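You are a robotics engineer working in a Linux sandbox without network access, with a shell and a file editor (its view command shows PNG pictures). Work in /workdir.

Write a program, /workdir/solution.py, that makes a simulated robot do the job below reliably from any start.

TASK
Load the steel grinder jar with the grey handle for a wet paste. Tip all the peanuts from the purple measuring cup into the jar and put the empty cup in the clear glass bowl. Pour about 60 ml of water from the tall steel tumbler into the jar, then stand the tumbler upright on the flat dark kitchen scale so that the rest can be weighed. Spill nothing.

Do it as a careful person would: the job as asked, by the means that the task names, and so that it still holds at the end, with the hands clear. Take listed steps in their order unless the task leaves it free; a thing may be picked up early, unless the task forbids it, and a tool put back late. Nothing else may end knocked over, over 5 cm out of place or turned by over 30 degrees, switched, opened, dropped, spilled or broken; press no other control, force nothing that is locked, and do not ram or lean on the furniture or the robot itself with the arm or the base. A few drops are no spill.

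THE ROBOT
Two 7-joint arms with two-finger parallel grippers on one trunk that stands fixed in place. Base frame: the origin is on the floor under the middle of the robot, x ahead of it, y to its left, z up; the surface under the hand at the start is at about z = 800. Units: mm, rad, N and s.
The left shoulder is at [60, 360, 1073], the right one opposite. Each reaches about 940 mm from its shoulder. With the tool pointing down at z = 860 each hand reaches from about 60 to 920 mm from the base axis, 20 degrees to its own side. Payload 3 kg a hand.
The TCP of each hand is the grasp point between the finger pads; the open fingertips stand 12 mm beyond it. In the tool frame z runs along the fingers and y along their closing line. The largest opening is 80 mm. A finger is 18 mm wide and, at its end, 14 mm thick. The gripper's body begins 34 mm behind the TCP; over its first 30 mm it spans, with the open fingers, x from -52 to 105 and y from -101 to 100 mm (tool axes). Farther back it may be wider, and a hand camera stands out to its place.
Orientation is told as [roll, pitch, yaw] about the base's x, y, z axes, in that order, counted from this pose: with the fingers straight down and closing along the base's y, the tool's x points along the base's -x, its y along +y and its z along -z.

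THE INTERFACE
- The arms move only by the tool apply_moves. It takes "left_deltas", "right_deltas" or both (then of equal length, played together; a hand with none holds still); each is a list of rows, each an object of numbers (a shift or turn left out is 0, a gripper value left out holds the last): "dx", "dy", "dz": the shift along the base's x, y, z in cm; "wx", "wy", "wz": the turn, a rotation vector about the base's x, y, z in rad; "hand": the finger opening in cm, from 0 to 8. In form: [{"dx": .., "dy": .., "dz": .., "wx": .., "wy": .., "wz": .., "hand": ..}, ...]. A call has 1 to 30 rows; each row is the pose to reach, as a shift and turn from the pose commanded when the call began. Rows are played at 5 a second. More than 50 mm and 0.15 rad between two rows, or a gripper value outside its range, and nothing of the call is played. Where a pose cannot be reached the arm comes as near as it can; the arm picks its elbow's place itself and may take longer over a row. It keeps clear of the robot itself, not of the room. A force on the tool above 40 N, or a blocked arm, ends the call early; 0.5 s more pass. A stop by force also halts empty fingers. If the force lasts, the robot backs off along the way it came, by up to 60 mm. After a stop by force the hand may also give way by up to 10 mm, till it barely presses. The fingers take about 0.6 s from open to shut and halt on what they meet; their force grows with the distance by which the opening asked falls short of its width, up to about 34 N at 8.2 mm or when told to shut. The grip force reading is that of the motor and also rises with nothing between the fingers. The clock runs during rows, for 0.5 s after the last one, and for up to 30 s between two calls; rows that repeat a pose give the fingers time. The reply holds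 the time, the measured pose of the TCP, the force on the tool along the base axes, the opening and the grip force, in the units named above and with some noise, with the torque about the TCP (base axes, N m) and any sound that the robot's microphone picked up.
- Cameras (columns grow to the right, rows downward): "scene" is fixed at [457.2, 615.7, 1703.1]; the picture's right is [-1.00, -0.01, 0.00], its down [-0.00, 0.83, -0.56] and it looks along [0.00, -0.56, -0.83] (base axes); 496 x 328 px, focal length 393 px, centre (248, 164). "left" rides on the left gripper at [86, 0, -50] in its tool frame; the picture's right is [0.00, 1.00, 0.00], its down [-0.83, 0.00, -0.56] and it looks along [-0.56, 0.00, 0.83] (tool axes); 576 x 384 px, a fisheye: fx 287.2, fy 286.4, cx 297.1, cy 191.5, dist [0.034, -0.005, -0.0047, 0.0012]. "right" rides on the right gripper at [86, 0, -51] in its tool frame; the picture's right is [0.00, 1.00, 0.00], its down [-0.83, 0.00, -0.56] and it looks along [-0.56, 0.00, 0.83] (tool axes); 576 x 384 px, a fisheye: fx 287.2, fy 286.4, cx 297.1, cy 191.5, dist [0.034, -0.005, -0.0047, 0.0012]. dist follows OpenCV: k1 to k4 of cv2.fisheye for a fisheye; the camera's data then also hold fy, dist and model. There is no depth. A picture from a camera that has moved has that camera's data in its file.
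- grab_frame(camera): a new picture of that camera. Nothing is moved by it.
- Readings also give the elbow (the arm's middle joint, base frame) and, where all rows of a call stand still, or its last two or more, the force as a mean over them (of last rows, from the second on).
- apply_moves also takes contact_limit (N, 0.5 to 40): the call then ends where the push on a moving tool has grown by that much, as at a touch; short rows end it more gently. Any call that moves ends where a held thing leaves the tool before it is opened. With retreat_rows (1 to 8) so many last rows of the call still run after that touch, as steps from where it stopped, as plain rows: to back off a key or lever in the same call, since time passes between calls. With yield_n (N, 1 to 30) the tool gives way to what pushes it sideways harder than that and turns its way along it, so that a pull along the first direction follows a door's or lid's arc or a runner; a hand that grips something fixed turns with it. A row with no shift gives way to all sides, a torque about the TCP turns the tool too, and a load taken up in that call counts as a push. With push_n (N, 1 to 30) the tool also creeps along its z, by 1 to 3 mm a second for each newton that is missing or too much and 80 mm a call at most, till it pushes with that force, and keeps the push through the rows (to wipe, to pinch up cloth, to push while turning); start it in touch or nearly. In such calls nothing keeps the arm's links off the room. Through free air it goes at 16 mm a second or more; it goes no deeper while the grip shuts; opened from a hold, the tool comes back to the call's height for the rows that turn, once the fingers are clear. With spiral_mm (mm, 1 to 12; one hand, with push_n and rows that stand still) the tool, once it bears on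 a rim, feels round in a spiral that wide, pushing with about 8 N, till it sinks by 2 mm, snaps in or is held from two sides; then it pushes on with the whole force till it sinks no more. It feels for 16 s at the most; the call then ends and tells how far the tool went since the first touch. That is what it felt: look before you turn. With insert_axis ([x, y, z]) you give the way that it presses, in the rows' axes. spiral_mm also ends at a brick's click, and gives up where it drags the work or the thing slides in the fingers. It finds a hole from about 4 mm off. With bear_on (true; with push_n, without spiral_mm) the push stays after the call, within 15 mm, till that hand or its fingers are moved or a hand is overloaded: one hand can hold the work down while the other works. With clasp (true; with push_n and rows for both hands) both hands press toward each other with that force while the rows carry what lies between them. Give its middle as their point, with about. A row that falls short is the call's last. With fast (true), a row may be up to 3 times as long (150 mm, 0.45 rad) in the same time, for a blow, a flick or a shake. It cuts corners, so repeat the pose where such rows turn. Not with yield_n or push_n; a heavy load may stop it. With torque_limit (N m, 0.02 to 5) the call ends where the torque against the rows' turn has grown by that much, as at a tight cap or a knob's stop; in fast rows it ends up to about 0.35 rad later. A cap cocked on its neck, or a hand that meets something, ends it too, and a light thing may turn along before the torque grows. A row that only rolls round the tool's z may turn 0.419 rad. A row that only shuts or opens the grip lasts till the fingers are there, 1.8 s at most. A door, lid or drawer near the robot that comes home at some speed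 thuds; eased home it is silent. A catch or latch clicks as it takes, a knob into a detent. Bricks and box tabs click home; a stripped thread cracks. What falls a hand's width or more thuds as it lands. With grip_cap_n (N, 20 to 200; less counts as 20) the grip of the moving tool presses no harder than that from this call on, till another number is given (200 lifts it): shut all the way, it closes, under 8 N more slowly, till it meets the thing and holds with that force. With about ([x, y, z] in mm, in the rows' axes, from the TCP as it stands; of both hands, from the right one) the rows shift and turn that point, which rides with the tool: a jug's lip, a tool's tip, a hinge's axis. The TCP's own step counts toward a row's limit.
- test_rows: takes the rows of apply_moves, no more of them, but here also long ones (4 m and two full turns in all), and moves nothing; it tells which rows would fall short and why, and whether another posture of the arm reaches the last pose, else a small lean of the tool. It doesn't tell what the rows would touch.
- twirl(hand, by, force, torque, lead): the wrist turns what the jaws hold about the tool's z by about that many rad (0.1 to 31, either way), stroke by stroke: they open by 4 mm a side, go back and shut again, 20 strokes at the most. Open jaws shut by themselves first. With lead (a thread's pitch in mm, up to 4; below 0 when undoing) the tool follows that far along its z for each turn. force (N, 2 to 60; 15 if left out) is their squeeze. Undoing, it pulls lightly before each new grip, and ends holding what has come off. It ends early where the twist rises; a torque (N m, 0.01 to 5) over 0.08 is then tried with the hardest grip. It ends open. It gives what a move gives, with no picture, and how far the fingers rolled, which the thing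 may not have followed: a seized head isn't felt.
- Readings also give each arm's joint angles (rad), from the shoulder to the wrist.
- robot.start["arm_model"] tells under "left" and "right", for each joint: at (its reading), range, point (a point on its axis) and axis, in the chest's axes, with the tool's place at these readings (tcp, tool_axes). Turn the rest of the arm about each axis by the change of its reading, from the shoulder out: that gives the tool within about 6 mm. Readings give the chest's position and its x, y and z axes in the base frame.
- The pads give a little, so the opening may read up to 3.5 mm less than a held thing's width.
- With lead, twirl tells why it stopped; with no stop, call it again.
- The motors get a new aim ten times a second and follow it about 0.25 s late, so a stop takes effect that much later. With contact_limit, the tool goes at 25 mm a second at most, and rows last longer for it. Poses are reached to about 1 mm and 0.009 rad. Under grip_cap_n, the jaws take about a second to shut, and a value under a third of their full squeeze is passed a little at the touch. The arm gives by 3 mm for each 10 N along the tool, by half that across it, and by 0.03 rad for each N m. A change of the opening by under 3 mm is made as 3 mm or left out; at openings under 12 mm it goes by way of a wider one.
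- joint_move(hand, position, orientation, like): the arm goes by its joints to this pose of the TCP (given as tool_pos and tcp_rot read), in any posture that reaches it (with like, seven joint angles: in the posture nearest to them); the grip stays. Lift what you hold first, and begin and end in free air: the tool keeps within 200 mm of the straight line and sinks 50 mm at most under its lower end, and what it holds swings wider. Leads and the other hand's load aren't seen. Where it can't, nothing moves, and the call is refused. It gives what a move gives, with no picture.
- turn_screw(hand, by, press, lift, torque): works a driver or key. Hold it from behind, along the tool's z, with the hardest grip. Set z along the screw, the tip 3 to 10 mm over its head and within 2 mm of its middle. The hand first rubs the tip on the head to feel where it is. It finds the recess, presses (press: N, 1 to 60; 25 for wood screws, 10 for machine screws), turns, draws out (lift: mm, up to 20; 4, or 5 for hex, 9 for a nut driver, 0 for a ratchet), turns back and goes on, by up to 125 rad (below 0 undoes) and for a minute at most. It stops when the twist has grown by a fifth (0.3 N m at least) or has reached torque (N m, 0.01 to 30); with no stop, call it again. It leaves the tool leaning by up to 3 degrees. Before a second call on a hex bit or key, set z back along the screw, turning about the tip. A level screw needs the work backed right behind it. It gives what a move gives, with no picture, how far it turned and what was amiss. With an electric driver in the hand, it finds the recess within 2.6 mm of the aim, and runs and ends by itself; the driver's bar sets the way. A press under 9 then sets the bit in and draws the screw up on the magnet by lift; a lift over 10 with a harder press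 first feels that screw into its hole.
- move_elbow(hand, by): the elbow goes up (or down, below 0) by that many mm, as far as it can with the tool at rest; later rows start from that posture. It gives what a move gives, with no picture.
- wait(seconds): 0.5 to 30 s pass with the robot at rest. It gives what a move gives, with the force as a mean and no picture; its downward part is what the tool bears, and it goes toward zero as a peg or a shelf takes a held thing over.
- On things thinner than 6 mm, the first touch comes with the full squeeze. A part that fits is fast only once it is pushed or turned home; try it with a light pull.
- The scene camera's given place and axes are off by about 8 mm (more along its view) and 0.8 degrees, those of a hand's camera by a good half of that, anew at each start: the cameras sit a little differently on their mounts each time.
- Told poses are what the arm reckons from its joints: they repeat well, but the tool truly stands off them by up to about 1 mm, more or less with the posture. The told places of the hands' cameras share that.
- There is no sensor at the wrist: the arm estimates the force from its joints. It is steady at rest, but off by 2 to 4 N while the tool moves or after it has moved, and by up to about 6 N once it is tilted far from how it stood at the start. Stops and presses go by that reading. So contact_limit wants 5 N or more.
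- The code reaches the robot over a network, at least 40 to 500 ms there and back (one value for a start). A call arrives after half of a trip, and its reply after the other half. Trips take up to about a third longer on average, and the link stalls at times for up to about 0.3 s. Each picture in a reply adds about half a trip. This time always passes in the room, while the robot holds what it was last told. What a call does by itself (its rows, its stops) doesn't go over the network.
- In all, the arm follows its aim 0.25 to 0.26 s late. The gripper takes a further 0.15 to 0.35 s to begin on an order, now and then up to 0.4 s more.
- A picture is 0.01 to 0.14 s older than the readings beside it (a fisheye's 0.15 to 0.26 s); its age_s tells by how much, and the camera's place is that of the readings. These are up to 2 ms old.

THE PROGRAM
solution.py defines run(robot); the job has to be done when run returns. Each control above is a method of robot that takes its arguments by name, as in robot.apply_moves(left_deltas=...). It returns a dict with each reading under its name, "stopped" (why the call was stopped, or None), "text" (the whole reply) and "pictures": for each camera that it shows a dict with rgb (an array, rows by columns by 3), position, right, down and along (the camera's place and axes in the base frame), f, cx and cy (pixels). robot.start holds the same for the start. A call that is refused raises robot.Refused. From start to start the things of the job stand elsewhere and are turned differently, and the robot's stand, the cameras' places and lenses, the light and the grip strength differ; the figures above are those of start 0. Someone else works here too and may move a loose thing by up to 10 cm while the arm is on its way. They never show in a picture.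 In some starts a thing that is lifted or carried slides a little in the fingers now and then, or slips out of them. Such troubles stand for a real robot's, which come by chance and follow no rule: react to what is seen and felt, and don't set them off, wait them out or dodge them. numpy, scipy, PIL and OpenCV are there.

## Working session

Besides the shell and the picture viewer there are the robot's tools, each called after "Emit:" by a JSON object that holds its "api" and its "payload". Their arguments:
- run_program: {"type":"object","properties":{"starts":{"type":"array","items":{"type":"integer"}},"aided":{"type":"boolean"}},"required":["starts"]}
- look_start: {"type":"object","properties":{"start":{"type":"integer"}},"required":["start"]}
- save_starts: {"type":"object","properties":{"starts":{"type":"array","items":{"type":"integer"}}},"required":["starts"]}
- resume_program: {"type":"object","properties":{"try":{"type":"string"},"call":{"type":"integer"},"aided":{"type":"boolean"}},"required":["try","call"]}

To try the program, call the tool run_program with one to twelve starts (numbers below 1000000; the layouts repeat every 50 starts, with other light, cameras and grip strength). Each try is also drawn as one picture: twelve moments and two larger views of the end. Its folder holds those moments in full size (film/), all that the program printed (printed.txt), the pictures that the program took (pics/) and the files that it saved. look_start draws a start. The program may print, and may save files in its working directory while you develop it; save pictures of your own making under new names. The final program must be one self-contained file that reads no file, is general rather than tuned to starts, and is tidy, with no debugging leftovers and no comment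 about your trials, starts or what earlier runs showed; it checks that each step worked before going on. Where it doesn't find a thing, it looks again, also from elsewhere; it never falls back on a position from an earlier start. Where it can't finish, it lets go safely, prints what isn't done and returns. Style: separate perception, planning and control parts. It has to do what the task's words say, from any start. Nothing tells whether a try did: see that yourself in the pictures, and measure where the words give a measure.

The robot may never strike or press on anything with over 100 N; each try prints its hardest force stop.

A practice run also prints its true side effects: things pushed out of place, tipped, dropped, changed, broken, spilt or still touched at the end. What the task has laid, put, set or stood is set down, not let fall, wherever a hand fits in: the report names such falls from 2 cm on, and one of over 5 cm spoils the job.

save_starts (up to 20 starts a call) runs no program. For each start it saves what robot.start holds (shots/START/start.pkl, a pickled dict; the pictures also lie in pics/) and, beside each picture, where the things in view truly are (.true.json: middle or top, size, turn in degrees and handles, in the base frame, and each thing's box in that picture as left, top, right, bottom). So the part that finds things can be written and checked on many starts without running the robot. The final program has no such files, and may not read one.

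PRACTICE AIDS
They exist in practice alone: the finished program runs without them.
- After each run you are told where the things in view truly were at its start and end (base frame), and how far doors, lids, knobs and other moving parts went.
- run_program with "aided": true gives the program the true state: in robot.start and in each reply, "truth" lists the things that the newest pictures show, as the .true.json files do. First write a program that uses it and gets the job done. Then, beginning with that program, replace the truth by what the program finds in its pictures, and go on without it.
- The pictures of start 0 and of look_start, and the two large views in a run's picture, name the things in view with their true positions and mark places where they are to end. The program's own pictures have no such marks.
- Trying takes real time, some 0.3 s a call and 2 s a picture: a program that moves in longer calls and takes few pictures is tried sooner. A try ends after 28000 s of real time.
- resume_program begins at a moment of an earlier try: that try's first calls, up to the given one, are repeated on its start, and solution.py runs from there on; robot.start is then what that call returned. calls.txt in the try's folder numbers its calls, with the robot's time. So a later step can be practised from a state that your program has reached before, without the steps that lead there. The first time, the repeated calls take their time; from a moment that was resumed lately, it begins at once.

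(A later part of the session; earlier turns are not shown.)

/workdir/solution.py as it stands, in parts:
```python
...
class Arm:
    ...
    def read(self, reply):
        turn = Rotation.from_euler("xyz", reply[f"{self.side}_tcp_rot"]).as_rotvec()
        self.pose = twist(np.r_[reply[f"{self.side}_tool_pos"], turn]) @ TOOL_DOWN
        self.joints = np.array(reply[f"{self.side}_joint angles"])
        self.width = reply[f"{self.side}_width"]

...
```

View /tmp/m1.png

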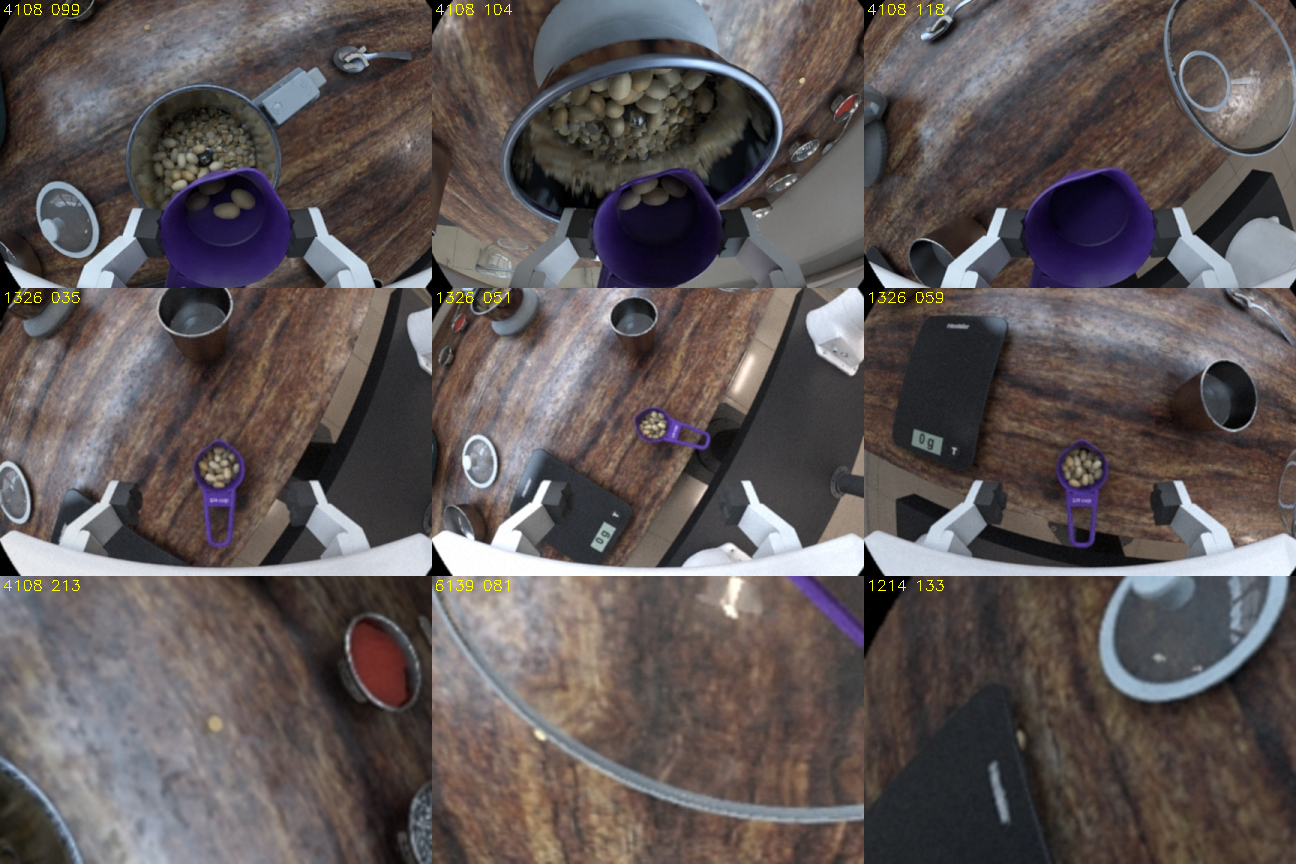

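```bash
cd /workdir && cmp solution.py dev/solution_clean_v6.py && echo identical && python3 -c "import ast;ast.parse(open('solution.py').read());print('parses')" && wc -l solution.py && (grep -nE "open\(|np\.load|imread|imwrite|pickle|truth" solution.py || echo "no file access or truth use")
```

```text
identical
parses
1660 solution.py
no file access or truth use
```

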